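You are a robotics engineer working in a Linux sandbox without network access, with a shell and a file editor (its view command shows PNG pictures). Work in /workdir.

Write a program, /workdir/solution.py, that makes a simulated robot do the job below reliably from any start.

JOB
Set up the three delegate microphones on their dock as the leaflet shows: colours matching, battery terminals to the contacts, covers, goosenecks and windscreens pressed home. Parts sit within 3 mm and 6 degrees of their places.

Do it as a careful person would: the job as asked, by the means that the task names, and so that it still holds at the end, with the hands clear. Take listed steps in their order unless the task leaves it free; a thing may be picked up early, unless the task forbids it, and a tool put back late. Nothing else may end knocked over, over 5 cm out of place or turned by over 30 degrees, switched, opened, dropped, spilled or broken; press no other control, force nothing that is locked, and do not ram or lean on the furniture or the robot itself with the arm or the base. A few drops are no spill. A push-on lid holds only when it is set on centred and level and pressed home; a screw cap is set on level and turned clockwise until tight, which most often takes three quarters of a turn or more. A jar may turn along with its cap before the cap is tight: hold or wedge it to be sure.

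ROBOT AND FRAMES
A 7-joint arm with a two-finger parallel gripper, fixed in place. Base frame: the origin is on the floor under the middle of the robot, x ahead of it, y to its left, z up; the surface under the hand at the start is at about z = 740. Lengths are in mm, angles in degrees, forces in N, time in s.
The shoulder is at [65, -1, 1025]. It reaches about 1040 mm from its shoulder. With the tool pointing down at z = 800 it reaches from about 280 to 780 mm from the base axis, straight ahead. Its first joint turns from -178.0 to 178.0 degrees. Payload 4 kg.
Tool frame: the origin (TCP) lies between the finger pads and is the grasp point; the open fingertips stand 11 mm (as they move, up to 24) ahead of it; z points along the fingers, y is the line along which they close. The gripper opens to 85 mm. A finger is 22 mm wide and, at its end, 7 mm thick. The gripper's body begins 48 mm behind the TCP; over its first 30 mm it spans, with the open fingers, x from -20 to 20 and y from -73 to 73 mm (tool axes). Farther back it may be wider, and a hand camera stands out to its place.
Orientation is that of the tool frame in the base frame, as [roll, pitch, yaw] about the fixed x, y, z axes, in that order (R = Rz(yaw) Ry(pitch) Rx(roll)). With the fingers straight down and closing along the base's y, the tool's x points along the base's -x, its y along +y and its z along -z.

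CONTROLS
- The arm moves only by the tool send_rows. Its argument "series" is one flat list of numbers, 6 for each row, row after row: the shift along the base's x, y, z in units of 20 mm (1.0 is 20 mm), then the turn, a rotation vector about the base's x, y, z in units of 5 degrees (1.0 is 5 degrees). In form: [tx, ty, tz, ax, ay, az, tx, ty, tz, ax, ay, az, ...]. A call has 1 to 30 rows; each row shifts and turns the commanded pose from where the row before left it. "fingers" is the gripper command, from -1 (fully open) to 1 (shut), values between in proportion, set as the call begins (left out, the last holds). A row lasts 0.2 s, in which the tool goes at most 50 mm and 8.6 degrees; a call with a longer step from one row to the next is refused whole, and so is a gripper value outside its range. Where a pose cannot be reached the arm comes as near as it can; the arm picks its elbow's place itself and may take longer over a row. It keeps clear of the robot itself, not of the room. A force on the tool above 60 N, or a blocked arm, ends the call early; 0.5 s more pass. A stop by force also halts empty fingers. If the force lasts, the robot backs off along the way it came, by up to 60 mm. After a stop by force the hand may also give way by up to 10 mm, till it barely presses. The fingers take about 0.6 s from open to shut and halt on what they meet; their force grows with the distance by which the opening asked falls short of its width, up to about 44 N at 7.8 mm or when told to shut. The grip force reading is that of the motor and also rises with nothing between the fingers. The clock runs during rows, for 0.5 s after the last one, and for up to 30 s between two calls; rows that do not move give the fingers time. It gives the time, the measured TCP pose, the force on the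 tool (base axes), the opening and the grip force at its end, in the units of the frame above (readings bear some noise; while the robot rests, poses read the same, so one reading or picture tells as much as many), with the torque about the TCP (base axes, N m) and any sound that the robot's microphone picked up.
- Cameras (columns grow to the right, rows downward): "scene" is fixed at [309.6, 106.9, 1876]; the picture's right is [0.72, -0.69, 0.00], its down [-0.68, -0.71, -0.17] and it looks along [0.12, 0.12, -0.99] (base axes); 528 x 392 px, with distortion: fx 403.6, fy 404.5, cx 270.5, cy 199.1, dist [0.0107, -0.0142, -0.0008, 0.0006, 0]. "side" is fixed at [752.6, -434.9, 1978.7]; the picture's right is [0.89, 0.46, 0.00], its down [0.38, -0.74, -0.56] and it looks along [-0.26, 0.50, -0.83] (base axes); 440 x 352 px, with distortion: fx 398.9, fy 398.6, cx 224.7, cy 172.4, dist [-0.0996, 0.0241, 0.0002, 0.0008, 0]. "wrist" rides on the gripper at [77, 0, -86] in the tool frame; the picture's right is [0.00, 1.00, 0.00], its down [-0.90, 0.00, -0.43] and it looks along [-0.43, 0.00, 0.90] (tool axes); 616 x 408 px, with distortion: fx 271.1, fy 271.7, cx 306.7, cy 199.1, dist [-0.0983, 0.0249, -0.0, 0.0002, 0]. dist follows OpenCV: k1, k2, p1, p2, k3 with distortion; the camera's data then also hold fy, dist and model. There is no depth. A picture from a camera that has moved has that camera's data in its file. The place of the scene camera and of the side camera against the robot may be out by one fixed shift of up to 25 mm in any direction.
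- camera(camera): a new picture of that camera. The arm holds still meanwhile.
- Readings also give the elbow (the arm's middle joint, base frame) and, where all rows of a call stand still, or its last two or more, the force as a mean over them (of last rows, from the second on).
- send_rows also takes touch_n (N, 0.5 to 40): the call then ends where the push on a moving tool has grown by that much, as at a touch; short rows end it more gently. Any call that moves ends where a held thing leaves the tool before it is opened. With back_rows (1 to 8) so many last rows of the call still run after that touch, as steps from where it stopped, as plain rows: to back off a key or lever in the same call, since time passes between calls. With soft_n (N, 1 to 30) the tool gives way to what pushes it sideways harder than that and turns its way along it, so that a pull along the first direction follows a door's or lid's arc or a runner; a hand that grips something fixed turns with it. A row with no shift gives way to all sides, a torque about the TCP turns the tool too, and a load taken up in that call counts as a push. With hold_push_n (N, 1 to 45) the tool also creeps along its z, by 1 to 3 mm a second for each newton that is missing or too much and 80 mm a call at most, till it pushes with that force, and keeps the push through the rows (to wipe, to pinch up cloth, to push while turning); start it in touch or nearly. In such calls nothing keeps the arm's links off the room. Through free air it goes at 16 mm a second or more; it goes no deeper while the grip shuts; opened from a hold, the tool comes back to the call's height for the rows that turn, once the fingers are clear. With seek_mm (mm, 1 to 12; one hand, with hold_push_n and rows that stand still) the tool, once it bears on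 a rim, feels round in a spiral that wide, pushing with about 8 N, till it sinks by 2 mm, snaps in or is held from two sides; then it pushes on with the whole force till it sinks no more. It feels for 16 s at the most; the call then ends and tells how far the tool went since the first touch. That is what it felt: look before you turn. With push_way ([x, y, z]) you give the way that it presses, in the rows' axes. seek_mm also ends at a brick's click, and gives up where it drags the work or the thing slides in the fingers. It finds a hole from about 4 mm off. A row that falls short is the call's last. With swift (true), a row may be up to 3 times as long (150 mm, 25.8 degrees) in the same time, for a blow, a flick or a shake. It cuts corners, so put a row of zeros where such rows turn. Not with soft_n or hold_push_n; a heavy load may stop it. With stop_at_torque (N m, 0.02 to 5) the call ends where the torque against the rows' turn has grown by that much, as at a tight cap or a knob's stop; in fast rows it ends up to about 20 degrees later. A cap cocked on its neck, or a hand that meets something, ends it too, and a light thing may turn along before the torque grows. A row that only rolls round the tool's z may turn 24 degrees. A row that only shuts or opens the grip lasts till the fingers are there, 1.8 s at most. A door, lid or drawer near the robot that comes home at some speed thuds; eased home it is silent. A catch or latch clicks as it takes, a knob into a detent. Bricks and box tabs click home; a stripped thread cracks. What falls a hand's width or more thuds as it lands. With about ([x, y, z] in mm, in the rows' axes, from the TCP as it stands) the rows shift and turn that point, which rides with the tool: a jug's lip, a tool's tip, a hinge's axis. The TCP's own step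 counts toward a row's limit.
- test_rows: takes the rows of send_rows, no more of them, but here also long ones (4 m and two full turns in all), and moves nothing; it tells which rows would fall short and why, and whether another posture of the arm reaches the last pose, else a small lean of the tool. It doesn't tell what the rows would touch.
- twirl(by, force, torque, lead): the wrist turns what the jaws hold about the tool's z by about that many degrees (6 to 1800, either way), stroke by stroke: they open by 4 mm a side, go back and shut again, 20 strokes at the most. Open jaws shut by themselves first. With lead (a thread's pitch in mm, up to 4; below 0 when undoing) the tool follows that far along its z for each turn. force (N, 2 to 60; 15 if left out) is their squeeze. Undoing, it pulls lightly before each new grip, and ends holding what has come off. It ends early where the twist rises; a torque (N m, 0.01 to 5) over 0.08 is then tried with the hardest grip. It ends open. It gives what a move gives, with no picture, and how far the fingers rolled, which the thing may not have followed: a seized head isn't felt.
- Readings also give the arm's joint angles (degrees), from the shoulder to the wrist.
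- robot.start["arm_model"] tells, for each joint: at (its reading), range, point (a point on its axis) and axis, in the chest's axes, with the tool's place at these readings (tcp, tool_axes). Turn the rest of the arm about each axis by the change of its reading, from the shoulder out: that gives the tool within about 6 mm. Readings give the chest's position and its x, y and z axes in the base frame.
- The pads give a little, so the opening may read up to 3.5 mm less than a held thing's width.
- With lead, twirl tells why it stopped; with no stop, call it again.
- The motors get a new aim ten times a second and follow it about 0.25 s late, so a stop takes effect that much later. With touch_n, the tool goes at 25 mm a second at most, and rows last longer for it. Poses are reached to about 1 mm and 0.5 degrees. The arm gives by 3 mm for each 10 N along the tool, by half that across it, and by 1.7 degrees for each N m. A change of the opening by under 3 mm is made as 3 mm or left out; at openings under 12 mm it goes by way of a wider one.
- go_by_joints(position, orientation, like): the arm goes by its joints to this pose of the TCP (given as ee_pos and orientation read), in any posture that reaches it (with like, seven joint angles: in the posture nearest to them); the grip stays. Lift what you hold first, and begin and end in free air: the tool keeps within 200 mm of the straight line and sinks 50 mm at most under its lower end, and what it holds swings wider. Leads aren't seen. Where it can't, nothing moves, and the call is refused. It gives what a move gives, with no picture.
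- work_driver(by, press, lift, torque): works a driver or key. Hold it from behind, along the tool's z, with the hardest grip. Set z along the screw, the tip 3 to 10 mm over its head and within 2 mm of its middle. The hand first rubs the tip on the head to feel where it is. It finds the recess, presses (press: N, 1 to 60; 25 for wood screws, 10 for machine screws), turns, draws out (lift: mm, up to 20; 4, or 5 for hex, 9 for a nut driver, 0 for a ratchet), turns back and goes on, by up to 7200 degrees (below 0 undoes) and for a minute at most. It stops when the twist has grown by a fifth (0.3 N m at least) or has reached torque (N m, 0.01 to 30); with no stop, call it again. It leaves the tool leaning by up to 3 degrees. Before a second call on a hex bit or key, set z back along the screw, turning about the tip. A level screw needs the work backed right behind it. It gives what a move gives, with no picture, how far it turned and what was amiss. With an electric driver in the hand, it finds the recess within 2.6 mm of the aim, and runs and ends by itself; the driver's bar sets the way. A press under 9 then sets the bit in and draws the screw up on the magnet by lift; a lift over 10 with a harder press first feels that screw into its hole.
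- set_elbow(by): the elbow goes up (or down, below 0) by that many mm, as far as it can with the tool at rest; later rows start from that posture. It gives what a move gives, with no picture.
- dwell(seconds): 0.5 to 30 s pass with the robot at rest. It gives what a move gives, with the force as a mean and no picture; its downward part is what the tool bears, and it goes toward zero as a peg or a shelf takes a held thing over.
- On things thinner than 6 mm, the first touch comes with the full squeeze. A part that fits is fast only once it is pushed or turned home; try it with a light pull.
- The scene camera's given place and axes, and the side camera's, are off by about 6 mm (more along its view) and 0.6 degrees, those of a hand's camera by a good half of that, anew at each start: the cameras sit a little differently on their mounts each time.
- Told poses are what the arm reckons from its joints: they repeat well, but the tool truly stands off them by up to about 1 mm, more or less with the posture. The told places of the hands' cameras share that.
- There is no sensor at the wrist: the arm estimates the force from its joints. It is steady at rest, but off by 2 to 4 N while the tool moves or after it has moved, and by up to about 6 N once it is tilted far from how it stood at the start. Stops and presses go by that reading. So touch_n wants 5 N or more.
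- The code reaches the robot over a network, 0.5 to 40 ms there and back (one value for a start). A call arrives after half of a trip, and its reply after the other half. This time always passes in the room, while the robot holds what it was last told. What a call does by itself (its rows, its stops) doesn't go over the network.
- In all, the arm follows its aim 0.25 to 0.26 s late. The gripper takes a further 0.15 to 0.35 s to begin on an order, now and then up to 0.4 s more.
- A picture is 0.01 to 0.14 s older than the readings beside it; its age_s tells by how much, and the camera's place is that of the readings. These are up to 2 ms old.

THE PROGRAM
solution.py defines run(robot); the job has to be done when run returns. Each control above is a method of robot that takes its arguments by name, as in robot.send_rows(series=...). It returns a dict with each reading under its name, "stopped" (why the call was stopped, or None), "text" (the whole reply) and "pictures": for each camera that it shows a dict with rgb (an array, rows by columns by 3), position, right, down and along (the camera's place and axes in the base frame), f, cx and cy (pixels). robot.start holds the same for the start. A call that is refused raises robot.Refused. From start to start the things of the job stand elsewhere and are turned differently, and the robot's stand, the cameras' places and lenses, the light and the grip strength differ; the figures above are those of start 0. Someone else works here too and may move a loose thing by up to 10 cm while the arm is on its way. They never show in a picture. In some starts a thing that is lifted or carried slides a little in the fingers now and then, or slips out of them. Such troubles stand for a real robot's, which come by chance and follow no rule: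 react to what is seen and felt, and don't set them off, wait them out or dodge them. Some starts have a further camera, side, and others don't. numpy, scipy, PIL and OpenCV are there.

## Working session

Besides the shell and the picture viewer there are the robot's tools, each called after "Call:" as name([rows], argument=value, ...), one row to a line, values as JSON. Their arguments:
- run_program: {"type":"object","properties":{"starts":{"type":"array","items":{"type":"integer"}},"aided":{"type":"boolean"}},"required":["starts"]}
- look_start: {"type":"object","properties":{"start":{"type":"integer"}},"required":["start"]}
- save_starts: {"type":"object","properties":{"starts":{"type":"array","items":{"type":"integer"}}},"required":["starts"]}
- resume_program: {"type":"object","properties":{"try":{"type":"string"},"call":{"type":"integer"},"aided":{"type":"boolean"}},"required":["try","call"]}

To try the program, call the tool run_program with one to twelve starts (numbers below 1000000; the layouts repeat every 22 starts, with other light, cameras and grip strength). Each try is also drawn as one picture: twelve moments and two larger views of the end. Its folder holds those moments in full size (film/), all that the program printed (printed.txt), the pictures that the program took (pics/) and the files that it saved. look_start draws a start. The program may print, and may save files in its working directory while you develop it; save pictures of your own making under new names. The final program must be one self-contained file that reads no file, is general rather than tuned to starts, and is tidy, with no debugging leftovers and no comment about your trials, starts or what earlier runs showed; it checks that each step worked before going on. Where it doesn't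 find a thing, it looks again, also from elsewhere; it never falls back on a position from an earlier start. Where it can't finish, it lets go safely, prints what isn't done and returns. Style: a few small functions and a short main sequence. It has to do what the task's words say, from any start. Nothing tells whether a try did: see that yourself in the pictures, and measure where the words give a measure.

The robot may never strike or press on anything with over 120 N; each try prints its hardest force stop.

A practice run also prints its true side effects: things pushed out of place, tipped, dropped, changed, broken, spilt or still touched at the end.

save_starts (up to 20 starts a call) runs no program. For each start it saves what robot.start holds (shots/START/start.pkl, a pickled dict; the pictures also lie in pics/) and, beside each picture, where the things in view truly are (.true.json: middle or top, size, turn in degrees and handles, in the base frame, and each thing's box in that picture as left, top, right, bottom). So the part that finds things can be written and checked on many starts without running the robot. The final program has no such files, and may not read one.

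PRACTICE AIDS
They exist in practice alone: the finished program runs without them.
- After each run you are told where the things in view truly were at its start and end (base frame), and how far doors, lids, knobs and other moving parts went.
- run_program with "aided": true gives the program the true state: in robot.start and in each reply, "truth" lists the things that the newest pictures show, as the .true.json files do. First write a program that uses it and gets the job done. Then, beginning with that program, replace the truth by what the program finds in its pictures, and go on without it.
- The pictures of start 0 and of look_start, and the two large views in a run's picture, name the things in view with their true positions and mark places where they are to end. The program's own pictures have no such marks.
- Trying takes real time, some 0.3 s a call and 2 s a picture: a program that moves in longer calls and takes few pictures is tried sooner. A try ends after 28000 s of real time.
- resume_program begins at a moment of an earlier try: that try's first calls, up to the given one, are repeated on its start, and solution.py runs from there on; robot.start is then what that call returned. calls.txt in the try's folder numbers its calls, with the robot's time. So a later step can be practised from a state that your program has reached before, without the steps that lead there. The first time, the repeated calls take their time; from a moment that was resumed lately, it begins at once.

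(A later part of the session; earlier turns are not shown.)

```bash
cd /workdir; cat src/c_vision.py src/d_search.py
```

```text
# ---------------------------------------------------------------- pictures

def paint_maps(rgb):
    """How much each pixel looks like each of PAINTS, from 0 to 1."""
    smooth = cv2.GaussianBlur(rgb, (0, 0), 0.7)
    level = np.log(smooth + 10)
    a, b = level[..., 0] - level[..., 1] + 0.03, level[..., 2] - level[..., 1] + 0.05
    maps = []
    for hue in np.radians(list(HUES.values())):
        along, across = a * np.cos(hue) + b * np.sin(hue), np.abs(b * np.cos(hue) - a * np.sin(hue))
        maps.append(np.clip((along - 1.2 * across - 0.12) / 0.16, 0, 1))
    grey = np.clip((0.4 - np.hypot(a, b)) / 0.2, 0, 1)
    dark, dull = np.clip((110 - smooth.max(2)) / 70, 0, 1), np.clip(1 - np.ptp(smooth, axis=2) / 70, 0, 1)
    maps += [grey * (1 - dark ** 2) * np.clip((b + 0.15) / 0.25, 0, 1), dark, dull, 0 * dark]
    return np.dstack(maps).astype(np.float32)


class View:
    """A wrist picture. `mount` corrects the told place of the camera; it is shared by all views."""
    mount = np.eye(4)

    def __init__(self, picture, tool, opening):
        left, _, right = np.linalg.svd(np.array([picture['right'], picture['down'], picture['along']]).T)
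        self.told = frame(*picture['position'])
        self.told[:3, :3] = left @ right
        self.tool, self.hand = tool, hand_solids(opening)
        self.focal = np.array([picture['f'], picture.get('fy', picture['f'])])
        self.middle = np.array([picture['cx'], picture['cy']])
        self.lens = np.array(picture.get('dist', [0] * 5), float)
        self.rgb = cv2.GaussianBlur(np.float32(picture['rgb']), (0, 0), 0.5)
        self.maps = paint_maps(np.float32(picture['rgb']))
        self.size = np.array(self.rgb.shape[1::-1])

    @property
    def camera(self):
        return self.told @ View.mount

    def pixels(self, points):
        """Where points of the camera frame show; those far out of view come out far off the picture."""
        flat = np.clip(points[..., :2] / np.maximum(points[..., 2:], 1e-3), -3, 3)
        (k1, k2), skew = self.lens[:2], self.lens[3:1:-1]
        r2 = np.sum(flat ** 2, -1, keepdims=True)
        flat = flat * (1 + k1 * r2 + k2 * r2 ** 2 + 2 * (flat @ skew)[..., None]) + r2 * skew
        return flat * self.focal + self.middle

    def project(self, points):
        return self.pixels(apply(inv(self.camera), points))

    def on_level(self, pixels, height):
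        """The points at a given height that show at these pixels."""
        flat = ((np.array(pixels, float) - self.middle) / self.focal).reshape(-1, 1, 2)
        flat = cv2.undistortPoints(flat, np.eye(3), self.lens)[:, 0]
        rays = np.c_[flat, np.ones(len(flat))] @ self.camera[:3, :3].T
        eye = self.camera[:3, 3]
        return eye + rays * (height - eye[2]) / np.minimum(rays[:, 2:], -0.05)

    def contains(self, pixels, border=3):
        return np.all((pixels >= border) & (pixels < self.size - border), -1)

    def paint_at(self, pixels, paints):
        cells = np.clip(np.rint(pixels).astype(int), 0, self.size - 1)
        return self.maps[cells[..., 1], cells[..., 0], paints]

    def hidden(self, points, things):
        """Which points the hand or any of the things keeps from the camera."""
        eye = self.camera[:3, 3]
        result = blocked(eye, points, self.tool, self.hand)
        for thing in things:
            result |= blocked(eye, points, thing.pose, thing.shape.solids)
        return result


def blocked(eye, points, pose, solids):
    """Which of the lines from the eye to the points pass through one of the convex solids."""
    to_local = inv(pose)
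    eye, points = apply(to_local, eye), apply(to_local, points)
    result = np.zeros(len(points), bool)
    for planes in solids:
        start, rate = planes[:, :3] @ eye + planes[:, 3] + 0.4, (points - eye) @ planes[:, :3].T + 1e-9
        crossing = -start / rate
        result |= np.where(rate < 0, crossing, 0).max(1) < np.where(rate > 0, crossing, 1).min(1).clip(max=1)
    return result


Outline = namedtuple('Outline', 'points pixels normals paints')


def outline(shape, view, sight, others=None):
    """The edges of a shape as seen at `sight`, its pose in the camera frame; normals point outward.

    With `others`, what they, the hand or the shape itself hide is left out and creases are added.
    """
    eye = inv(sight)[:3, 3]
    points, ways, face1, face2 = shape.edges.transpose(1, 0, 2)
    front1, front2 = (np.sum(face * (eye - points), 1) > 0 for face in (face1, face2))
    rim = front1 != front2
    keep = rim.copy()
    if others is not None:
        keep |= front1 & front2 & (np.sum(face1 * face2, 1) < 0.3)
        keep[keep] = view.contains(view.pixels(apply(sight, points[keep])))
        keep[keep] = ~blocked(eye, shape.probes[keep], np.eye(4), shape.solids)
        keep[keep] = ~view.hidden(apply(view.camera @ sight, points[keep]), others)
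    points = points[keep]
    pixels = view.pixels(apply(sight, points))
    along = view.pixels(apply(sight, points + 0.1 * ways[keep])) - pixels
    normals = along[:, ::-1] * [1, -1] / (norm(along, axis=1)[:, None] + 1e-9)
    outward = view.pixels(apply(sight, points + 0.1 * (face1 + face2)[keep])) - pixels
    normals *= np.sign(np.sum(normals * outward, 1))[:, None]
    return Outline(points, pixels, normals, np.where(rim, shape.paints, PAINTS.index('plain'))[keep])


def contrast(view, line, margin, shifts=np.zeros((1, 2))):
    """How well the paints lie inside an outline and not outside it, for each shift of the outline."""
    pixels = line.pixels + shifts[:, None]
    drop = (view.paint_at(pixels - margin * line.normals, line.paints)
            - view.paint_at(pixels + margin * line.normals, line.paints)) * view.contains(pixels)
    paints = set(line.paints) - {PAINTS.index('plain')}
    return sum(drop[:, line.paints == paint].mean(1) for paint in paints) / max(len(paints), 1) + 0 * shifts[:, 0]


def nearest_edges(view, line, reach):
    """For each outline point, the likeliest edge along its normal: pixel and confidence."""
    offsets = np.arange(-reach - 2, reach + 2.1, 0.5)
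    spots = np.float32(line.pixels[:, None] + offsets[:, None] * line.normals[:, None])
    side = np.float32(line.normals[:, None, ::-1] * [1, -1])
    colours = sum(cv2.remap(view.rgb, spots + k * side, None, cv2.INTER_CUBIC) for k in (-1, 0, 1)) / 3
    slope = norm(colours[:, 4:] - colours[:, :-4], axis=2)[:, 1:-1]
    paint = view.paint_at(spots, line.paints[:, None])
    drop = (paint[:, :-8] - paint[:, 8:]).clip(0, 1)
    before, here, after, offsets = slope[:, :-2], slope[:, 1:-1], slope[:, 2:], offsets[4:-4]
    trust = np.tanh(here / 30) * (0.4 + 0.6 * drop) * ((here >= before) & (here >= after) & (here > 7))
    best = np.arange(len(spots)), np.argmax(trust * np.exp(-(offsets / reach) ** 2), 1)
    fine = 0.25 * (before - after)[best] / np.minimum((before - 2 * here + after)[best], -1e-6)
    return line.pixels + (offsets[best[1]] + fine.clip(-0.5, 0.5))[:, None] * line.normals, trust[best]


def adjust(shape, views, sight, spread, others, reaches):
    """Find the numbers x for which the shape at sight(x, i) lies on the edges of each view i.

    `spread` tells how far each number may be from zero. Also gives the share of the outline that fits.
    """
    x, spread, support = np.zeros(len(spread)), np.array(spread, float), 0.0
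    for reach in reaches:
        lines = [(i, outline(shape, view, sight(x, i), others)) for i, view in enumerate(views)]
        matches = [(i, line, *nearest_edges(views[i], line, reach)) for i, line in lines if len(line.points)]
        if not matches:
            return x, 0.0

        def misses(x):
            return np.concatenate([np.sum((views[i].pixels(apply(sight(x, i), line.points)) - edges) * line.normals, 1)
                                   for i, line, edges, _ in matches])

        trust = np.concatenate([match[3] for match in matches])
        miss = misses(x)
        slopes = np.array([(misses(x + nudge) - miss) / 0.01 for nudge in 0.01 * np.eye(len(x))]).T
        change = np.zeros(len(x))
        for _ in range(4):
            weights = trust / (1 + ((miss + slopes @ change) / (0.35 * reach)) ** 2) ** 2 * (1.5 / reach) ** 2
            change = -np.linalg.solve(slopes.T @ (slopes * weights[:, None]) + np.diag(spread ** -2),
                                      slopes.T @ (weights * miss) + x / spread ** 2)
        x = x + change
        support = np.mean((trust > 0.12) & (np.abs(miss + slopes @ change) < 0.7))
    return x, support


def fit(shape, views, pose, spread, others, axes=None, reaches=(8, 5, 3, 2, 1.5, 1.5)):
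    """The pose near `pose` that suits the views best, and its support.

    `spread` holds the likely shifts and turns about `axes`, by default the base axes at the shape's centre.
    """
    axes = frame(*apply(pose, shape.centre)) if axes is None else axes
    local, cameras = inv(axes) @ pose, [inv(view.camera) @ axes for view in views]
    x, support = adjust(shape, views, lambda x, i: cameras[i] @ motion(x) @ local, spread, others, reaches)
    return axes @ motion(x) @ local, support


# ---------------------------------------------------------------- finding things

FLAT, FREE = (10, 10, 0.3, 0.1, 0.1, 10), (10, 10, 10, 15, 15, 15)
SHIFTS = np.array(list(itertools.product(range(-5, 6), repeat=2)))


def stray_paint(thing, view, others):
    """A half-size map of where the thing's colour shows in spots of its size that no other thing accounts for."""
    paint = view.maps[..., thing.shape.paint].copy()
    for other in others:
        alike = (other.shape.paints == thing.shape.paint) | (other.kind == 'leaflet')
        points = apply(inv(view.camera) @ other.pose, other.shape.edges[alike, 0])
        if np.any(points[:, 2] > 30):
            hull = cv2.convexHull(np.int32(view.pixels(points[points[:, 2] > 30])))
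            cv2.polylines(cv2.fillConvexPoly(paint, hull, 0), [hull], True, 0, 5)
    paint = cv2.resize(paint, None, fx=0.5, fy=0.5, interpolation=cv2.INTER_AREA)
    size = thing.shape.mark_size * view.focal[0] / max(view.camera[2, 3] - TABLE - 15, 80)
    return cv2.GaussianBlur(paint, (0, 0), 0.16 * size) - cv2.GaussianBlur(paint, (0, 0), 0.4 * size)


def peaks(strength):
    """The peaks of a half-size map, as (strength, pixel)."""
    rows, columns = np.nonzero((strength == cv2.dilate(strength, np.ones((7, 7)))) & (strength > 0.06))
    return list(zip(strength[rows, columns], np.c_[columns, rows] * 2 + 0.5))


def best_first(rated):
    return sorted(rated, key=lambda item: -item[0])


def slide(shape, view, pose):
    """Slide the shape's outline about the picture; gives the best score and the pixel where its mark then is."""
    place = apply(pose, shape.mark)
    stride = max(1.5, max(3, shape.mark_size / 12) * view.focal[0] / norm(place - view.camera[:3, 3]))
    line = outline(shape, view, inv(view.camera) @ pose)
    scores = contrast(view, Outline(*(part[::len(part) // 90 + 1] for part in line)), stride, stride * SHIFTS)
    return scores.max(), view.project(place) + stride * SHIFTS[scores.argmax()]


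def headings(shape, rest, place):
    """A resting pose with its mark at a place, turned all the way round."""
    start = frame(*-apply(rest, shape.mark)) @ rest
    count = 24 + 2 * int(norm(shape.half) / 4)
    return [frame(*place, yaw=yaw) @ start for yaw in np.linspace(0, 360, count, endpoint=False)]


def likeness(shape, views, pose, others, bonus=0):
    """How clearly the shape's paints end at its outline, plus a bonus; a shape that is barely in view scores low."""
    total, weight = 0, 0.3
    for view in views:
        sight = inv(view.camera) @ pose
        line = outline(shape, view, sight, others)
        share = min(1, len(line.points) / max(len(outline(shape, view, sight).points), 1)) ** 2
        margin = 1.3 + 0.5 * view.focal[0] / max(norm(sight[:3, 3]), 100)
        total, weight = total + share * (contrast(view, line, margin)[0] + bonus), weight + share
    return total / weight


Match = namedtuple('Match', 'score pose support')


def is_buried(shape, pose, others):
    """Whether a shape would lie within the table or another thing."""
    for other in others:
        planes = other.shape.bulk @ inv(other.pose)
        depth = -np.max(planes[planes[:, 2] > -0.5] @ np.r_[apply(pose, shape.centre), 1])
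        if other.kind in ('dock', 'rack', 'leaflet', 'unit', 'battery') and depth > 0.3 * min(other.shape.half):
            return True
    return apply(pose, shape.corners)[:, 2].min() < TABLE - 5


def match(shape, views, guess, spread, others, reach=8):
    """Fit a shape near a guess and rate the result."""
    views = [view for view in views if view.contains(view.project(apply(guess, shape.centre)), -50)]
    pose, support = fit(shape, views, guess, spread, others, reaches=np.geomspace(reach + shape.mark_size / 20, 1.7, 6))
    score = 0 if is_buried(shape, pose, others) else support * likeness(shape, views, pose, others, 0.6)
    return Match(score, pose, support)


def search(thing, views, others, rest):
    """The matches of a thing that lies on the table in a given resting pose."""
    shape, tried, guesses = thing.shape, [], []
    height = apply(rest, shape.mark)[2]
    for _, pixel, view in best_first((*peak, view) for view in views for peak in peaks(stray_paint(thing, view, others))):
        place = view.on_level(pixel, height)[0]
        fresh = sum(norm(place - other) < shape.mark_size / 2 for other in tried) < 2
        if fresh and len(tried) < 60 and norm(place - view.camera[:3, 3]) < 800:
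            tried.append(place)
            found = best_first((*slide(shape, view, pose), pose) for pose in headings(shape, rest, place))
            rival = next(f for f in found if norm(step_between(found[0][2], f[2])[3:]) > 100)
            guesses += [(score, frame(*view.on_level(pixel, height)[0] - place) @ pose)
                        for score, pixel, pose in (found[0], rival)]
    return [match(shape, views, pose, FLAT, others, 4) for score, pose in best_first(guesses)[:12] if score > 0.2]


def sightings(thing, views, others):
    """The likeliest places in space at which the views agree on stray paint of the thing's colour."""
    maps, rated, places = [stray_paint(thing, view, others) for view in views], [], []
    for view, strength in zip(views, maps):
        for _, pixel in best_first(peaks(strength))[:8]:
            ray = np.linspace(view.on_level(pixel, TABLE)[0], view.on_level(pixel, TABLE + 90)[0], 30)
            votes, voters = 0, 1
            for witness, marks in zip(views, maps):
                pixels = witness.project(ray)
                seen = witness.contains(pixels) & ~witness.hidden(ray, [])
                columns, rows = np.int32(pixels.T / 2) * seen
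                votes, voters = votes + seen * np.sqrt(marks[rows, columns].clip(0)), voters + seen
            odds = votes / voters * np.exp(-norm((ray - thing.centre)[:, :2], axis=1) / 400)
            rated.append((odds.max(), ray[odds.argmax()]))
    for _, place in best_first(rated):
        if all(norm(place - other) > thing.shape.mark_size / 2 + 10 for other in places):
            places.append(place)
    return places[:4]


def meeting_point(views, pixels):
    """The point nearest to the lines of sight through one pixel of each view."""
    eyes = [view.camera[:3, 3] for view in views]
    rays = [view.on_level(pixel, TABLE)[0] - eye for view, pixel, eye in zip(views, pixels, eyes)]
    across = [np.eye(3) - np.outer(ray, ray) / (ray @ ray) for ray in rays]
    return np.linalg.solve(sum(across), sum(a @ eye for a, eye in zip(across, eyes)))


def hunt(thing, views, others, place, attitudes):
    """The matches of a thing that lies in any of the attitudes, with its mark near a place."""
    shape, found, guesses = thing.shape, [], []
    views = [view for view in views if view.contains(view.project(place)) and not view.hidden(place[None], [])[0]]
    views = sorted(views, key=lambda view: norm(view.camera[:3, 3] - place))[:3]
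    if len(views) < 2:
        return []
    for pose in (pose for attitude in attitudes for pose in headings(shape, attitude, place)):
        scores, pixels = zip(*(slide(shape, view, pose) for view in views))
        found.append((np.mean(scores), pose, pixels))
    for _, pose, pixels in best_first(found):
        pose = frame(*meeting_point(views, pixels) - place) @ pose
        if (apply(pose, shape.corners)[:, 2].min() > TABLE - 12
                and all(norm(step_between(pose, other)[3:]) > 25 for other in guesses)):
            guesses.append(pose)
            if len(guesses) == 24:
                break
    return [match(shape, views, pose, FREE, others) for pose in guesses]


def look_alikes(part, views, others, pose):
    """The matches of a box-like part after quarter turns, by which its faces are easily taken for one another."""
    pivot = frame(*part.shape.mark if part.kind == 'cover' else part.shape.centre)
    turns = Rotation.create_group('O').as_rotvec(degrees=True)
    return [match(part.shape, views, pose @ pivot @ motion([0, 0, 0, *turn]) @ inv(pivot), FREE, others) for turn in turns]


def right_side_up(battery, views, others):
    """The pose of a battery, rolled over if need be: its top differs from its bottom only by the print."""
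    vote = 0
    for view, (side, height) in itertools.product(views, ((1, 17.6), (-1, 0))):
        spots = apply(battery.pose, [(x, y, height) for x in np.arange(-8, 8.1, 0.8) for y in np.arange(-3, 4.6, 0.8)])
        pixels = view.project(spots)
        facing = np.cos(np.radians(angle(side * battery.pose[:3, 2], view.camera[:3, 3] - spots.mean(0))))
        if facing > 0.3 and view.contains(pixels).all() and not view.hidden(spots, others).any():
            columns, rows = np.int32(pixels.T + 0.5)
            ink, paper = np.percentile(view.rgb[rows, columns].sum(1), [10, 85])
            vote += side * facing * np.clip(0.82 - ink / paper, -0.1, 0.1)
    return battery.pose @ frame(z=17.6, pitch=180) if vote < 0 else battery.pose


def calibrate(dock, views):
    """Work out how the camera sits on the hand, from views of the dock taken all round."""
    axes = frame(*dock.centre)
    local, cameras = inv(axes) @ dock.pose, [inv(view.camera) @ axes for view in views]

    def sight(x, i):
        return inv(motion(x[:6] + x[12 + 6 * i:18 + 6 * i])) @ cameras[i] @ motion(x[6:12]) @ local

    spread = [4, 4, 4, 0.5, 0.5, 0.5, 8, 8, 0.3, 0.02, 0.02, 3] + [0.3, 0.3, 0.3, 0.1, 0.1, 0.1] * len(views)
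    x, support = adjust(dock.shape, views, sight, spread, [], (12, 9, 6, 4, 3, 2, 1.5, 1.5))
    View.mount, dock.pose = View.mount @ motion(x[:6]), axes @ motion(x[6:12]) @ local
    return support


RACK_SEATS = {'gooseneck': frame(y=28, z=14.3), 'plate': frame(y=-35, z=16)}


def seat_in_rack(rack, parts, views):
    """Work out which way round the rack stands and which colour stands in which of its seats."""
    def best_order(pose, kind):
        own = [part for part in parts if part.kind == kind]
        seats = [pose @ frame(x=x) @ RACK_SEATS[kind] for x in (-68, 0, 68)]
        scores = [[likeness(part.shape, views, seat, [rack]) for seat in seats] for part in own]
        order = max(itertools.permutations(range(3)), key=lambda o: sum(s[i] for s, i in zip(scores, o)))
        return [(score[i], part, seats[i]) for score, part, i in zip(scores, own, order)]

    options = [(pose, best_order(pose, 'gooseneck') + best_order(pose, 'plate'))
               for pose in (rack.pose, rack.pose @ frame(yaw=180))]
    rack.pose, seated = max(options, key=lambda option: sum(score for score, _, _ in option[1]))
    for _, part, seat in seated:
        part.pose, part.slot = seat, inv(rack.pose) @ seat
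```

```bash
cd /workdir; cat src/e_plan.py src/f_grasp.py
```

```text
# ---------------------------------------------------------------- reach and room

SHOULDER, UPPER_ARM, FOREARM, HAND = np.array([60.0, 0.0, 1025.0]), 420.8, 314.4, 309.5
NEAREST, FARTHEST = 252, 728


def forearm_frame(azimuth, radius, height):
    """The frame at the wrist, with z along the forearm, when the elbow is up."""
    span = np.hypot(radius, height)
    bend = np.arccos(np.clip((span ** 2 + FOREARM ** 2 - UPPER_ARM ** 2) / (2 * span * FOREARM), -1, 1))
    pitch = 90 - np.degrees(np.arctan2(height, radius) - bend)
    return frame(*SHOULDER, yaw=azimuth) @ frame(radius, 0, height, pitch=pitch)


def posture(tool):
    """Azimuth, radius and height of the wrist about the shoulder, then the three angles of the wrist."""
    wrist = tool[:3, 3] - HAND * tool[:3, 2] - SHOULDER
    place = heading(wrist), np.hypot(*wrist[:2]), wrist[2]
    turn = forearm_frame(*place)[:3, :3].T @ tool[:3, :3]
    return np.array([*place, heading(turn[:, 2]), angle(turn[:, 2], [0, 0, 1]), heading(turn[2] * [1, -1, 0])])


def tool_at(place):
    """The inverse of posture()."""
    return forearm_frame(*place[:3]) @ frame(pitch=place[4], yaw=place[3]) @ frame(z=HAND, yaw=place[5] + 180)


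def strain(tool):
    """How awkward a tool pose is for the arm; infinite where it is out of reach."""
    _, radius, height, swing, bend, roll = posture(tool)
    span = np.hypot(radius, height)
    if not (NEAREST <= span <= FARTHEST and 8 < bend < 113 and abs(swing) < 140):
        return np.inf
    excess = np.array([(span - 690) / 25, (285 - span) / 20, (25 - bend) / 12, (bend - 98) / 10]).clip(0)
    return excess @ excess + (swing / 110) ** 2 + (roll / 145) ** 6


def within_reach(tool):
    """The pose shifted toward or away from the robot as far as it takes to reach it."""
    azimuth, radius, height = posture(tool)[:3]
    limits = np.sqrt(np.maximum(np.array([NEAREST + 1, FARTHEST - 1]) ** 2 - height ** 2, 0))
    return frame(*apply(frame(yaw=azimuth), [np.clip(radius, *limits) - radius, 0, 0])) @ tool


def hand_balls(opening):
    """The hand, its camera and the wrist as balls (x, y, z, radius) in the tool frame."""
    tip, gap = finger_reach(opening), opening / 2
    finger = [(x, gap + 3.5, tip - back, 3.5) for x in (-8, 0, 8) for back in (3, 9, 15)]
    finger += [(x, gap + radius, tip - back, radius) for x in (-4, 4) for back, radius in ((25, 7), (37, 9), (50, 13))]
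    finger += [(0, 0.55 * gap + 31, -46, 17), (0, 53, -68, 20), (0, 20, -68, 20), (77, 24, -103, 22)]
    trunk = [(0, 0, -100, 40), (50, 0, -120, 25)] + [(0, 0, -back, 48) for back in range(145, 340, 45)]
    return np.array(finger + [(x, -y, z, radius) for x, y, z, radius in finger] + trunk)


def part_balls(part, in_hand):
    """A held part as points along its edges, in the tool frame."""
    points = part.shape.edges[:, 0]
    points = points[np.unique((points / 9).round(), axis=0, return_index=True)[1]]
    return np.c_[apply(in_hand, points), np.ones(len(points))]


def clearance(tools, balls, things, floor=TABLE):
    """The least gap that the balls keep to the things and to the floor level, over all the tool poses."""
    points = np.concatenate([apply(tool, balls[:, :3]) for tool in tools])
    radii = np.tile(balls[:, 3], len(tools))
    gap = min(40, np.min(points[:, 2] - radii) - floor)
    for thing in things:
        near = norm(points - thing.centre, axis=1) - radii < norm(thing.shape.half) + gap
        if near.any():
            planes = thing.shape.bulk @ inv(thing.pose)
            gap = min(gap, np.min((points[near] @ planes[:, :3].T + planes[:, 3]).max(1) - radii[near]))
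    return gap


def line_of(start, end, stride=15):
    """Poses along a straight move, without the first."""
    step = step_between(start, end)
    count = int(max(norm(step[:3]) / stride, norm(step[3:]) / 7.5)) + 1
    return [stepped(start, step * (i + 1) / count) for i in range(count)]


def route(start, goal, roll, balls, things):
    """The lowest clear way: up, round the robot and down. `roll` is the present angle of the last joint."""
    def way(height, bow):
        ends = [within_reach(raised(tool, max(0, height - tool[2, 3]))) for tool in (start, goal)]
        a, b = map(posture, ends)
        a[5] += 360 * round((roll - a[5]) / 360)
        count = int(np.max(np.abs(b - a) / [3, 25, 25, 7, 7, 7]) + abs(bow) / 12) + 1
        corners = [within_reach(raised(start, rise)) for rise in np.arange(0, ends[0][2, 3] - start[2, 3], 25)]
        for share in np.r_[0, np.linspace(0, 1, count + 1), 1]:
            tool = tool_at(a + share * (b - a))
            tool[2, 3] = ends[0][2, 3] + share * (ends[1][2, 3] - ends[0][2, 3])
            aside = apply(frame(yaw=posture(tool)[0]), [bow * min(1, 5 * share, 5 - 5 * share), 0, 0])
            corners.append(within_reach(frame(*aside) @ tool))
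        corners += [within_reach(raised(goal, rise)) for rise in np.arange(0, ends[1][2, 3] - goal[2, 3], 25)[::-1]]
        return corners + [goal]

    floor, options = TABLE + 38, []
    enough = min(14, clearance([start], balls, things) - 1, clearance([goal], balls, things) - 1)
    for height in np.arange(min(start[2, 3], goal[2, 3]), 1260, 25):
        for bow in (0, -60, 60):
            corners = way(height, bow)
            poses = [pose for a, b in zip(corners, corners[1:]) for pose in line_of(a, b)]
            afield = [p for p in poses if min(norm((p - end)[:2, 3]) for end in (start, goal)) > 30]
            gap = min(clearance(poses, balls, things), clearance(afield, balls, [], floor) if afield else 40)
            if gap >= enough:
                return corners
            options.append((gap, corners))
    gap, corners = max(options, key=lambda option: option[0])
    if gap < 2:
        raise Trouble('no clear way')
    return corners


# ---------------------------------------------------------------- grasps

# A pinch closes along an axis of the part, about `centre`. The fingertips go below that by the first of
# `depths` that there is room for. A `final` pinch leaves the part free to go into its seat.
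Pinch = namedtuple('Pinch', 'axis width centre depths final')
# A part sits at `seat` on its host, `sink` below the rim, and is past the rim once it is within `entered` of there.
# `spins` are the turns about z that look the same. `rests` are the (roll, pitch) at which it may be put down:
# the usual one, then those that serve to turn it over.
Fitting = namedtuple('Fitting', 'host seat sink entered snaps spins rests pinches')
ROUND = range(0, 360, 20)
FITTINGS = {
    'unit': Fitting('dock', frame(0, 4.5, 13.5), 9.5, 4, False, [0], [(0, 0), (90, 0), (-90, 0), (0, 45), (0, -45)], [
        Pinch(0, 58, (0, 2, 18), (4, -3), True), Pinch(2, 35.7, (0, 2, 18), (0, -10), False),
        Pinch(0, 58, (0, 30, 18), (4, -3), False), Pinch(0, 58, (0, -30, 18), (4, -3), False)]),
    'battery': Fitting('unit', frame(0, 2, 14.2), 21.5, 17, False, [0], [(0, 0), (0, 90), (0, -90)], [
        Pinch(0, 26.4, (0, -1, 8.8), (1.5,), True), Pinch(1, 48, (0, 0, 8.8), (5, 0), False),
        *(Pinch(axis, width, (0, y, 8.8), (4, -2), False) for axis, width in ((0, 26.4), (2, 17.6)) for y in (-16, -2, 12))]),
    'cover': Fitting('unit', frame(0, 2, 32), 4, 6, True, [0, 180], [(0, 0), (0, 55), (0, -55), (55, 0), (-55, 0)], [
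        Pinch(0, 8, (0, 0, 9), (3.8,), True), Pinch(0, 50, (0, 0, 1.8), (8, 3), False),
        Pinch(1, 61, (0, 0, 1.8), (8, 3), False), Pinch(2, 3.5, (19, 0, 1.8), (6,), False),
        Pinch(2, 3.5, (-19, 0, 1.8), (6,), False), Pinch(2, 3.5, (0, 25, 1.8), (5,), False),
        Pinch(2, 3.5, (0, -25, 1.8), (5,), False)]),
    'gooseneck': Fitting('unit', frame(0, 52, 21), 16, 12, True, ROUND, [(0, 90)], [
        Pinch(1, 9.7, (0, 0, 153), (10.5, 4, 1.5), True), Pinch(1, 17.6, (0, 0, 36), (6, 2), True),
        *(Pinch(1, 7.8, (0, 0, z), (6, 3, 1.5), True) for z in (72, 91, 110))]),
    'windscreen': Fitting('gooseneck', frame(z=141), 24, 19, True, ROUND, [(0, 90), (0, 0)], [
        Pinch(1, 26, (0, 0, 18.5), (10.5, 5), True), Pinch(2, 37, (0, 0, 18.5), (9, 4), False)]),
    'plate': Fitting('unit', frame(0, -60.2, 22.2), 13.5, 10, False, [0, 180], [(90, 0), (-90, 0)], [
        Pinch(1, 3, (0, 0, 32), (12, 2), True), Pinch(0, 48, (0, 0, 32), (6, 2), True),
        Pinch(0, 48, (0, 0, 14), (6, 2), False), Pinch(2, 44.2, (0, 0, 22), (6, 2), False),
        Pinch(1, 3, (0, 0, 10), (10, 2), False)]),
}
TILTS = (0, 10, -10, 20, -20, 32, -32, 45, -45, 57, -57, 68, -68)
Grasp = namedtuple('Grasp', 'cost pinch opening tool in_hand')
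Move = namedtuple('Move', 'cost grasp target host')
NO_MOVE = Move(np.inf, None, None, None)


def seats(part):
    """The poses at which a part is home. A plate that comes out of the rack keeps facing forward."""
    fitting = FITTINGS[part.kind]
    bay = frame(x=BAYS[part.colour] if part.kind == 'unit' else 0)
    spins = [0] if part.kind == 'plate' and part.origin is None else fitting.spins
    return [part.host.pose @ bay @ fitting.seat @ frame(yaw=spin) for spin in spins]


def seat_under(part):
    """The seat that the part has entered, if any."""
    for seat in seats(part):
        step = step_between(seat, part.pose)
        if norm(step[:2]) < 3 and abs(step[2]) < FITTINGS[part.kind].entered and norm(step[3:5]) < 15 and abs(step[5]) < 11:
            return seat
    return None


def resting(thing, attitude=np.eye(4)):
    """The pose of a thing that lies on the table in some attitude, with its centre over the origin."""
    x, y, _ = apply(attitude, thing.shape.centre)
    return frame(-x, -y, TABLE - apply(attitude, thing.shape.corners)[:, 2].min()) @ attitude


def rests(part):
    return [resting(part, frame(roll=roll, pitch=pitch)) for roll, pitch in FITTINGS[part.kind].rests]


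def attitudes(part):
    """Leans that, with every heading, cover all the ways in which a part may lie."""
    if FITTINGS[part.kind].spins is ROUND:
        return [frame(pitch=pitch) for pitch in np.arange(0, 181, 7.5 if part.kind == 'gooseneck' else 15)]
    return [frame(roll=roll, pitch=pitch) for pitch in range(-90, 91, 30)
            for roll in (range(0, 360, 30) if abs(pitch) < 90 else [0])]


def spun(part, pose, rolls):
    """The poses that a round part may be said to have; when it lies, its y axis is off level by the rolls."""
    if FITTINGS[part.kind].spins is not ROUND:
        return [pose]
    if abs(pose[2, 2]) > 0.9:
        return [pose @ frame(yaw=spin) for spin in ROUND[:len(ROUND) // 2]]
    return [pose @ frame(yaw=heading(-pose[2, :2]) + roll) for roll in rolls]


def squared(in_hand, pinch):
    """The pose in the hand once the closing pads have lined the part up and centred it."""
    axis = in_hand[:3, pinch.axis] * np.sign(in_hand[1, pinch.axis])
    centre = apply(in_hand, pinch.centre)
    turn = np.degrees(np.cross(axis, [0, 1, 0]))
    return stepped(frame(*centre), [0, -centre[1], 0, *turn]) @ frame(*-centre) @ in_hand


def approach(tool):
    """Where the hand waits and looks before it goes down to a grasp."""
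    return within_reach(raised(tool @ frame(z=-20), 45))


def tilted(upright, pinch, tilt, depth, room):
    """A tool pose tilted about the line of the pinch, and how far the fingertips then reach past its centre.

    Where there is little room below, the part is taken with the lowest corner of the pads.
    """
    sine, cosine = abs(np.sin(np.radians(tilt))), np.cos(np.radians(tilt))
    edge = 11 if depth < room or room > 22 * sine else room / (2 * sine)
    ahead = (min(depth, room) - edge * sine) / cosine
    tool = upright @ frame(pitch=tilt) @ frame(x=np.sign(tilt) * (11 - edge), z=ahead - finger_reach(pinch.width))
    return tool, ahead


def beneath(part, pose, things):
    """The things that are no higher than the underside of a part."""
    floor = apply(pose, part.shape.corners)[:, 2].min()
    return [thing for thing in things if apply(thing.pose, thing.shape.corners)[:, 2].max() < floor + 3]


def fitted(part, pose, pinch, tool, things):
    """The opening with which the hand can come down to a grasp and its cost, or None if there is no room."""
    x, y, z = apply(inv(tool) @ pose, part.shape.edges[:, 0]).T
    if np.any((np.abs(x) < 11) & (z < finger_reach(pinch.width)) & (np.abs(y) > pinch.width / 2 + 1)):
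        return None  # the pads would meet a wider piece first
    below, shut = beneath(part, pose, things), hand_balls(pinch.width)
    if (clearance([tool], shut, below) < -1.5 or clearance([tool], shut[shut[:, 2] < -30], below) < 3
            or clearance([part.pose @ inv(pose) @ tool], shut[shut[:, 2] < -30], [part], -np.inf) < 2):
        return None
    for play, room in ((20, 1.5), (10, 1.5), (6, 0)):
        opening = min(85, pinch.width + play)
        gap = clearance(line_of(approach(tool), tool, 8), hand_balls(opening), besides(things, *below), -np.inf)
        if gap > room and clearance([tool], hand_balls(opening), below) > -1.5:
            return opening, max(0, 12 - gap) / 6 + 20 / play - 1 + 6 * (room == 0)
    return None


def grasps(part, pose, pinch, things, rolls=(0,)):
    """The ways to pinch the part at a pose that are within reach and leave room for the fingers."""
    floor = apply(pose, part.shape.corners)[:, 2].min()
    for own, flip, tilt in itertools.product(spun(part, pose, rolls), (1, -1), TILTS):
        across, centre = flip * own[:3, pinch.axis], apply(own, pinch.centre)
        if abs(across[2]) > 0.75:
            continue
        lever = norm((centre - apply(own, part.shape.centre))[:2])
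        upright = frame(*centre, roll=180 - np.degrees(np.arcsin(across[2])), yaw=heading(across) + 90)
        for depth in pinch.depths:
            tool, ahead = tilted(upright, pinch, tilt, depth, centre[2] - floor - 0.5)
            cost = (max(strain(tool), strain(raised(tool, 25))) + abs(tilt) / 20 + 4 * abs(across[2])
                    + max(0, -ahead) / 2 + (pinch.depths[0] - depth) / 4 + lever / 40
                    + 5 * sum(norm(step_between(tool, failed)) < 25 for failed in part.failed_grasps))
            if cost < np.inf and ahead > -9 and (room := fitted(part, own, pinch, tool, things)):
                yield Grasp(cost + room[1], pinch, room[0], tool, squared(inv(tool) @ own, pinch))
                break


def moves(part, choices, targets, things, host=None):
    """The grasps among the choices that also serve to put the part down at a target, roughly the best first."""
    sink, options, ready = FITTINGS[part.kind].sink if host else 0, [], []
    for grasp, target in itertools.product(choices, targets):
        tool = target @ inv(grasp.in_hand)
        lean = angle(tool[:3, 2], [0, 0, -1])
        if lean > 105 or (host and lean > 35 and part.kind in ('unit', 'battery', 'cover')):
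            continue
        cost = grasp.cost + max(strain(tool), strain(raised(tool, sink + 20))) + lean / 30
        if host and part.kind == 'windscreen' and tool[2, 0] > 0:
            cost += 4  # from above, the windscreen would hide the microphone from the camera
        if cost < np.inf:
            options.append(Move(cost, grasp, target, host))
    for move in sorted(options, key=lambda move: move.cost):
        while ready and ready[0].cost <= move.cost:
            yield ready.pop(0)
        tool, balls = move.target @ inv(move.grasp.in_hand), hand_balls(move.grasp.pinch.width + 8)
        if clearance([tool], balls, []) < -1.5 or clearance([tool], balls[balls[:, 2] < -30], []) < 3:
            continue
        gap = min(clearance(line_of(raised(tool, sink + 50), tool), balls, besides(things, host), -np.inf),
                  clearance([raised(tool, sink + 6)], balls, [host] if host else [], -np.inf) + 6)
        if gap > 2:
            ready = sorted(ready + [move._replace(cost=move.cost + max(0, 15 - gap) / 5)], key=lambda move: move.cost)
    yield from ready


def free_spots(part, things):
    """A few handy places with room for the part, within the area in which things were found lying."""
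    area = ConvexHull([thing.found_at[:2] for thing in things]).equations
    ball, others, rated = np.array([[0, 0, TABLE + 10, norm(part.shape.half)]]), besides(things, part), []
    for spot in np.mgrid[-200:800:25, -800:800:25].reshape(2, -1).T:
        inside = -np.max(area[:, :2] @ spot + area[:, 2])
        if inside > 0 and (room := clearance([frame(*spot)], ball, others, -np.inf)) > -0.3 * ball[0, 3]:
            awkward = abs(norm(spot - SHOULDER[:2]) - 480) / 6
            rated.append((room - awkward - max(0, ball[0, 3] + 20 - inside), spot))
    spots = []
    for _, spot in best_first(rated):
        if all(norm(spot - other) > 100 for other in spots):
            spots.append(spot)
    return spots[:4]


def stages(part, things):
    """Poses at which the part could be put down on the table; one that has fallen over may also stay so."""
    fallen = part.pose[2, 2] < 0.5 and FITTINGS[part.kind].spins is not ROUND
    poses = [frame(*spot, yaw=yaw) @ rest for spot in free_spots(part, things)
             for rest in rests(part) + [resting(part, part.pose)] * int(fallen) for yaw in range(0, 360, 30)]
    balls = part_balls(part, np.eye(4))
    return [pose for pose in poses if clearance([pose], balls, besides(things, part), -np.inf) > 12]


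def plan(part, things):
    """How to get the part to its seat or, if that is too awkward, to a place from which it is easier."""
    others, pinches, rack = besides(things, part), FITTINGS[part.kind].pinches, things[2]

    def direct(pose):
        choices = [grasp for pinch in pinches if pinch.final for grasp in grasps(part, pose, pinch, others)]
        home = next(moves(part, choices, seats(part), others, part.host), NO_MOVE)
        if part.kind == 'plate' and home.cost > 6 and abs(pose[2, 2]) < 0.9:  # the rack serves to stand it up
            slots = [rack.pose @ part.slot @ frame(yaw=spin) for spin in (0, 180)]
            return min(home, next(moves(part, choices, slots, others, rack), NO_MOVE), key=lambda move: move.cost)
        return home

    best, seen = direct(part.pose), set()
    if best.cost > 8:
        choices = [grasp for pinch in pinches for grasp in grasps(part, part.pose, pinch, others, range(-45, 46, 15))]
        for move in moves(part, sorted(choices, key=lambda grasp: grasp.cost)[:60], stages(part, things), others):
            if move.cost + 6 > best.cost:
                break
            if id(move.target) not in seen:
                seen.add(id(move.target))
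                onward = min(direct(move.target).cost, 20 + angle(move.target[:3, 2], [0, 0, 1]) / 9)
                best = min(best, move._replace(cost=move.cost + onward + 2), key=lambda option: option.cost)
    return best


def touches(point, things):
    """Poses at which the shut fingers bear on a point from above, each with a rating, the best first."""
    rated = []
    for yaw, tilt in itertools.product(range(0, 360, 15), (0, 25, -25)):
        tool = frame(*point, roll=180, yaw=yaw) @ frame(pitch=tilt) @ frame(x=11 * np.sign(tilt), z=-finger_reach(0))
        cost = strain(raised(tool, 35)) + strain(tool) + abs(tilt) / 4
        rated.append((clearance([tool], hand_balls(0), things) / 5 - cost, tool))
    return best_first(rated)


def plan_drag(part, things):
    """Where to bear on a part that the fingers can't get round, and the shift that drags it into the open."""
    others, body, fingers = besides(things, part), part_balls(part, np.eye(4)), hand_balls(0)
    walls = besides(others, *beneath(part, part.pose, others))
    tight = min(0, clearance([part.pose], body, walls, -np.inf)) - 3
    tools = touches([*part.centre[:2], apply(part.pose, part.shape.corners)[:, 2].max()], others)
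    for length in (20, 45, 90, 160):
        shifts = [frame(*apply(frame(yaw=way), [length, 0, 0])) for way in np.arange(0, 360, 7.5)]
        rated = [(clearance([shift @ part.pose], body, walls, -np.inf), shift) for shift in shifts
                 if clearance(line_of(part.pose, shift @ part.pose, 8), body, walls, -np.inf) > tight]
        for _, shift in best_first(rated)[:10]:
            clear = (tool for rating, tool in tools if rating - strain(shift @ tool) > -np.inf
                     and clearance([raised(tool, 30), tool] + line_of(tool, shift @ tool), fingers, walls) > 1)
            if (tool := next(clear, None)) is not None and any(
                    any(grasps(part, shift @ part.pose, pinch, others)) for pinch in FITTINGS[part.kind].pinches):
                return tool, shift
    raise Trouble('there is no way to take it')
```

```bash
cd /workdir; cat src/g_arm.py src/h_survey.py
```

```text
# ---------------------------------------------------------------- the arm

class Arm:
    """Moves along poses, grips, listens and looks. `held` is the part in the fingers, at the pose `in_hand`."""

    def __init__(self, robot):
        self.robot, self.state = robot, robot.start
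        self.held, self.in_hand, self.snapped = None, None, False

    @property
    def pose(self):
        return frame(*self.state['ee_pos'], *self.state['orientation'])

    @property
    def opening(self):
        return self.state['gripper_width']

    @property
    def balls(self):
        """The hand with its load."""
        balls = hand_balls(self.opening)
        return np.r_[balls, part_balls(self.held, self.in_hand)] if self.held else balls

    def hold(self, part, in_hand):
        self.held, self.in_hand, part.pose = part, in_hand, self.pose @ in_hand

    def send(self, steps, **options):
        """Run rows of shifts and turns; False if they were stopped."""
        series = np.array(steps) / [20, 20, 20, 5, 5, 5]
        self.state = self.robot.send_rows(series=series.ravel().tolist(), **options)
        self.snapped |= 'snap' in str(self.state.get('heard'))
        if self.held:
            self.hold(self.held, self.in_hand)
            if self.opening < 1:
                self.held = None
            if not self.held or 'left the tool' in str(self.state['stopped']):
                raise Trouble('it slipped in the fingers')
        return not self.state['stopped']

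    def follow(self, poses, stride=36, **options):
        """Move through the poses, in rows of a given length; False if something stopped the move."""
        steps = []
        for start, end in zip([self.pose] + poses, poses):
            step = step_between(start, end)
            count = int(max(norm(step[:3]) / stride, norm(step[3:]) / 7.5)) + 1
            steps += [step / count] * count
        return all(self.send(steps[first:first + 30], **options) for first in range(0, len(steps), 30))

    def rise(self, height):
        self.follow([within_reach(raised(self.pose, height))], stride=15)

    def travel(self, goal, things):
        """Go to a pose by a way that keeps the hand and its load clear of the things."""
        for _ in range(3):
            way = route(self.pose, goal, -self.state['joint angles'][6], self.balls, besides(things, self.held))
            if not self.follow(way) or norm(self.state['force']) > (22 if norm(step_between(self.pose, goal)) < 3 else 11):
                raise Trouble('the hand met something on its way')
            if abs(self.state['joint angles'][2]) > 35:
                self.state = self.robot.set_elbow(by=200)
            if norm(step_between(self.pose, goal)) < 3:
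                return
        raise Trouble('a place is out of reach')

    def bring(self, pose):
        """Lower the held part to a pose, and again till it is there, for the joints stick a little."""
        tool = pose @ inv(self.in_hand)
        for _ in range(5):
            miss = step_between(self.held.pose, pose)
            if norm(miss[:2]) < 0.35 and abs(miss[2]) < 1.5 and norm(miss[3:]) < 0.7:
                return
            if norm(miss[3:]) < 0.7:
                tool = frame(*miss[:3]) @ self.pose
            self.follow([raised(tool, 6), raised(tool, 6), tool], stride=8)

    def feel_down(self, depth):
        """Go down gently; True if that ended in a touch."""
        return not self.follow([raised(self.pose, -depth)], stride=1.5 if depth < 40 else 4, touch_n=8)

    def press(self):
        """Push down harder and harder till a snap is heard, then ease off."""
        aim = self.pose[2, 3]
        for _ in range(24):
            if self.snapped or self.state['force'][2] > 49:
                break
            aim -= 1.8
            if not self.send([[0, 0, -0.9, 0, 0, 0]] * 2):
                aim = self.pose[2, 3]
                break
        self.send([[0, 0, max(0, self.pose[2, 3] - aim - 1) / 4, 0, 0, 0]] * 4)
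        return self.snapped

    def grip(self, opening):
        self.send([np.zeros(6)], fingers=float(np.clip(1 - 2 * opening / 85, -1, 1)))

    def grip_lightly(self, opening):
        """Close on foam; the fingers stop a little off at times, and then they try again."""
        for _ in range(4):
            self.grip(opening)
            if abs(self.opening - opening) < 0.7:
                return
            self.grip(opening + 8)
        self.grip(opening)

    def release(self, play):
        """Open the fingers a little and draw them back."""
        self.held = None
        self.grip(self.opening + play)
        back = within_reach(self.pose @ frame(z=-25))
        self.follow([back, within_reach(raised(back, 40))], stride=15)

    def look(self):
        return View(self.robot.camera(camera='wrist')['pictures']['wrist'], self.pose, self.opening)


# ---------------------------------------------------------------- looking about

EYE, SIGHT = np.array([77, 0, -86]), np.array([-0.43, 0, 0.9])
FAIR_LIKENESS = {'leaflet': 0.15, 'windscreen': 0.5}
# Places on its host where a part may come to lie, and where its colour does not give it away.
PERCHES = dict.fromkeys(('cover', 'plate'), [(0, y, 42) for y in (-55, -20, 15, 50)]) | {'windscreen': [(0, 0, 175)]}


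def sweep(arm, things, azimuths, side):
    """Pictures of the table from high up, with the camera to one side of the hand."""
    if heading(arm.pose[:3, 3] - SHOULDER) > np.mean(azimuths):
        azimuths = azimuths[::-1]
    views = []
    for azimuth in azimuths:
        place = frame(*SHOULDER[:2], yaw=azimuth) @ frame(460, 0, 1130, roll=180, yaw=90 * side)
        arm.travel(place @ frame(pitch=15), things)
        views.append(arm.look())
    return views


def look_at(arm, point, things, distance):
    """Pictures of a point from three sides."""
    views = []
    for twist, tilt in sorted([(110, 0), (0, 20), (-110, 0)], reverse=bool(arm.state['joint angles'][6] > 0)):
        facing = frame(*point, roll=180, yaw=heading(point - SHOULDER) + twist) @ frame(pitch=tilt)
        for away in range(distance, 600, 30):
            tool = within_reach(facing @ frame(*-(EYE + away * SIGHT)))
            if clearance([tool], arm.balls, besides(things, arm.held)) > 35:
                break
        arm.travel(tool, things)
        views.append(arm.look())
        if arm.held:
            views[-1].hand += [planes @ inv(arm.in_hand) for planes in arm.held.shape.solids]
    return views


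def spot(thing, views, things):
    """Find a thing that lies on the table in its usual way; True if it shows clearly."""
    rest = rests(thing)[0] if thing.host else resting(thing)
    others = besides(things, thing)
    rated = [(likeness(thing.shape, views, found.pose, others) * (0.6 + 0.4 * found.support), found.pose)
             for found in search(thing, views, others, rest) if found.score]
    for score, pose in best_first(rated)[:1]:
        if score > FAIR_LIKENESS.get(thing.kind, 0.25):
            thing.pose = pose
    return thing.pose is not None


def survey(arm, things):
    """Find everything, with more pictures if need be, and calibrate the camera on the dock."""
    dock, rack = things[0], things[2]
    racked = [thing for thing in things if thing.kind in RACK_SEATS]
    arm.grip(85)
    arm.rise(max(0, 1130 - arm.pose[2, 3]))
    side, views = np.sign(arm.state['joint angles'][6] or 1), []
    for azimuths in (np.linspace(-55, 85, 6), np.linspace(-90, 120, 8), np.linspace(-75, 105, 7)):
        views += sweep(arm, things, azimuths, side)
        side = -side
        if dock.pose is None and spot(dock, views, things):
            close = look_at(arm, dock.centre + [0, 0, 60], things, 280)
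            views += close
            if calibrate(dock, close) < 0.6:
                View.mount, dock.pose = np.eye(4), None
        if dock.pose is not None:
            for thing in things:
                if thing.pose is None and thing not in racked and spot(thing, views, things) and thing is rack:
                    seat_in_rack(rack, racked, views)
        if len(besides(things)) == len(things):
            for thing in things:
                thing.found_at = thing.centre
            return
    raise Trouble('not found: ' + ', '.join(str(thing) for thing in things if thing.pose is None))


def settle(part, pose, views, things):
    """Take it that a part is at a pose."""
    part.pose, part.lost = pose, False
    if part.kind == 'battery':
        part.pose = right_side_up(part, views, around(part, things))


def recognise(part, views, things):
    """Refine the pose of a part from close by; False if it isn't there any more."""
    guesses = [part.pose]
    if part.kind == 'windscreen' and abs(part.pose[2, 2]) < 0.5:
        guesses.append(frame(*part.centre, yaw=180) @ frame(*-part.centre) @ part.pose)
    found = best_first(match(part.shape, views, guess, FLAT, around(part, things), 7) for guess in guesses)[0]
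    if found.support > 0.55:
        settle(part, found.pose, views, things)
    return found.support > 0.55


def convincing(found):
    return found.score > 0.45 and found.support > 0.55


def track(stand, views, things):
    """Find the dock or the rack again, for it may have been moved, and with it the parts that sit in it."""
    group = [stand] + [part for part in things
                       if (part.done if stand.kind == 'dock' else part.slot is not None and part.origin is None)]
    whole, others = copy.copy(stand), [thing for thing in besides(things, *group) if not thing.lost]
    whole.shape = Shape([(apply(inv(stand.pose) @ thing.pose, points), paint)
                         for thing in group for points, paint in thing.pieces])
    found = [match(whole.shape, views, stand.pose, FLAT, others)] + search(whole, views, others, resting(whole))
    best = best_first(f for f in found if norm(step_between(stand.pose, f.pose)) < 160)[0]
    if best.score > 0.3:
        shift = best.pose @ inv(stand.pose)
        for thing in group:
            thing.pose = shift @ thing.pose


def candidates(part, views, things):
    """All matches of a part that may lie anywhere and anyhow, the best first."""
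    others, fitting, seat = around(part, things), FITTINGS[part.kind], seats(part)[0]
    found = [flat._replace(score=1.1 * flat.score) for flat in search(part, views, others, rests(part)[0])]
    found += [match(part.shape, views, guess, FREE, others)
              for guess in (part.pose, part.origin, seat, raised(seat, fitting.sink / 2)) if guess is not None]
    for place in sightings(part, views, others):
        found += hunt(part, views, others, place, attitudes(part))
        if max(f.score for f in found) > 0.9:
            break
    if part.kind in PERCHES and not any(map(convincing, found)):
        for place in apply(part.host.pose, PERCHES[part.kind]):
            found += hunt(part, views, others, place, attitudes(part))
    best = best_first(found)[0]
    if fitting.spins is not ROUND and 0.3 < best.score < 1:
        found += look_alikes(part, views, others, best.pose)
    return best_first(found)


def relocate(arm, part, things):
    """Look for a part where it was last, then wherever it seems to show, then all over the table."""
    leads, visited, sides = [np.r_[part.centre[:2], TABLE + 30]], [], [1, -1]
    if part.kind == 'windscreen' and norm(part.pose[:3, 3] - seats(part)[0][:3, 3]) < 50:
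        leads.insert(0, part.centre)
    while len(visited) < 8 and (leads or sides):
        lead = leads.pop(0) if leads else None
        if lead is None:
            views = sweep(arm, things, np.linspace(-70, 100, 8), sides.pop())
        else:
            visited.append(lead)
            views = look_at(arm, lead, things, 230 + int(1.5 * norm(part.shape.half)))
            for stand in (things[0], things[2]):
                if norm((stand.centre - lead)[:2]) < 150:
                    track(stand, views, things)
        found = [f for f in candidates(part, views, things) if f.score > 0.25]
        places = [apply(f.pose, part.shape.centre) for f in found]
        if found and convincing(found[0]) and lead is not None and norm((places[0] - lead) * [1, 1, 0.6]) < 100:
            settle(part, found[0].pose, views, things)
            check_neighbours(part, views, things)
            return True
        leads = [place for place in places if all(norm(place - old) > 60 for old in visited + leads)][:1] + leads
    return False


def check_neighbours(part, views, things):
    """Find again the loose parts near a part, for they may have been pushed."""
    for other in besides(things, part):
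        if other.host and not other.done and norm(other.centre - part.centre) < 130 and not recognise(other, views, things):
            found = candidates(other, views, things)[0]
            if convincing(found):
                settle(other, found.pose, views, things)
```

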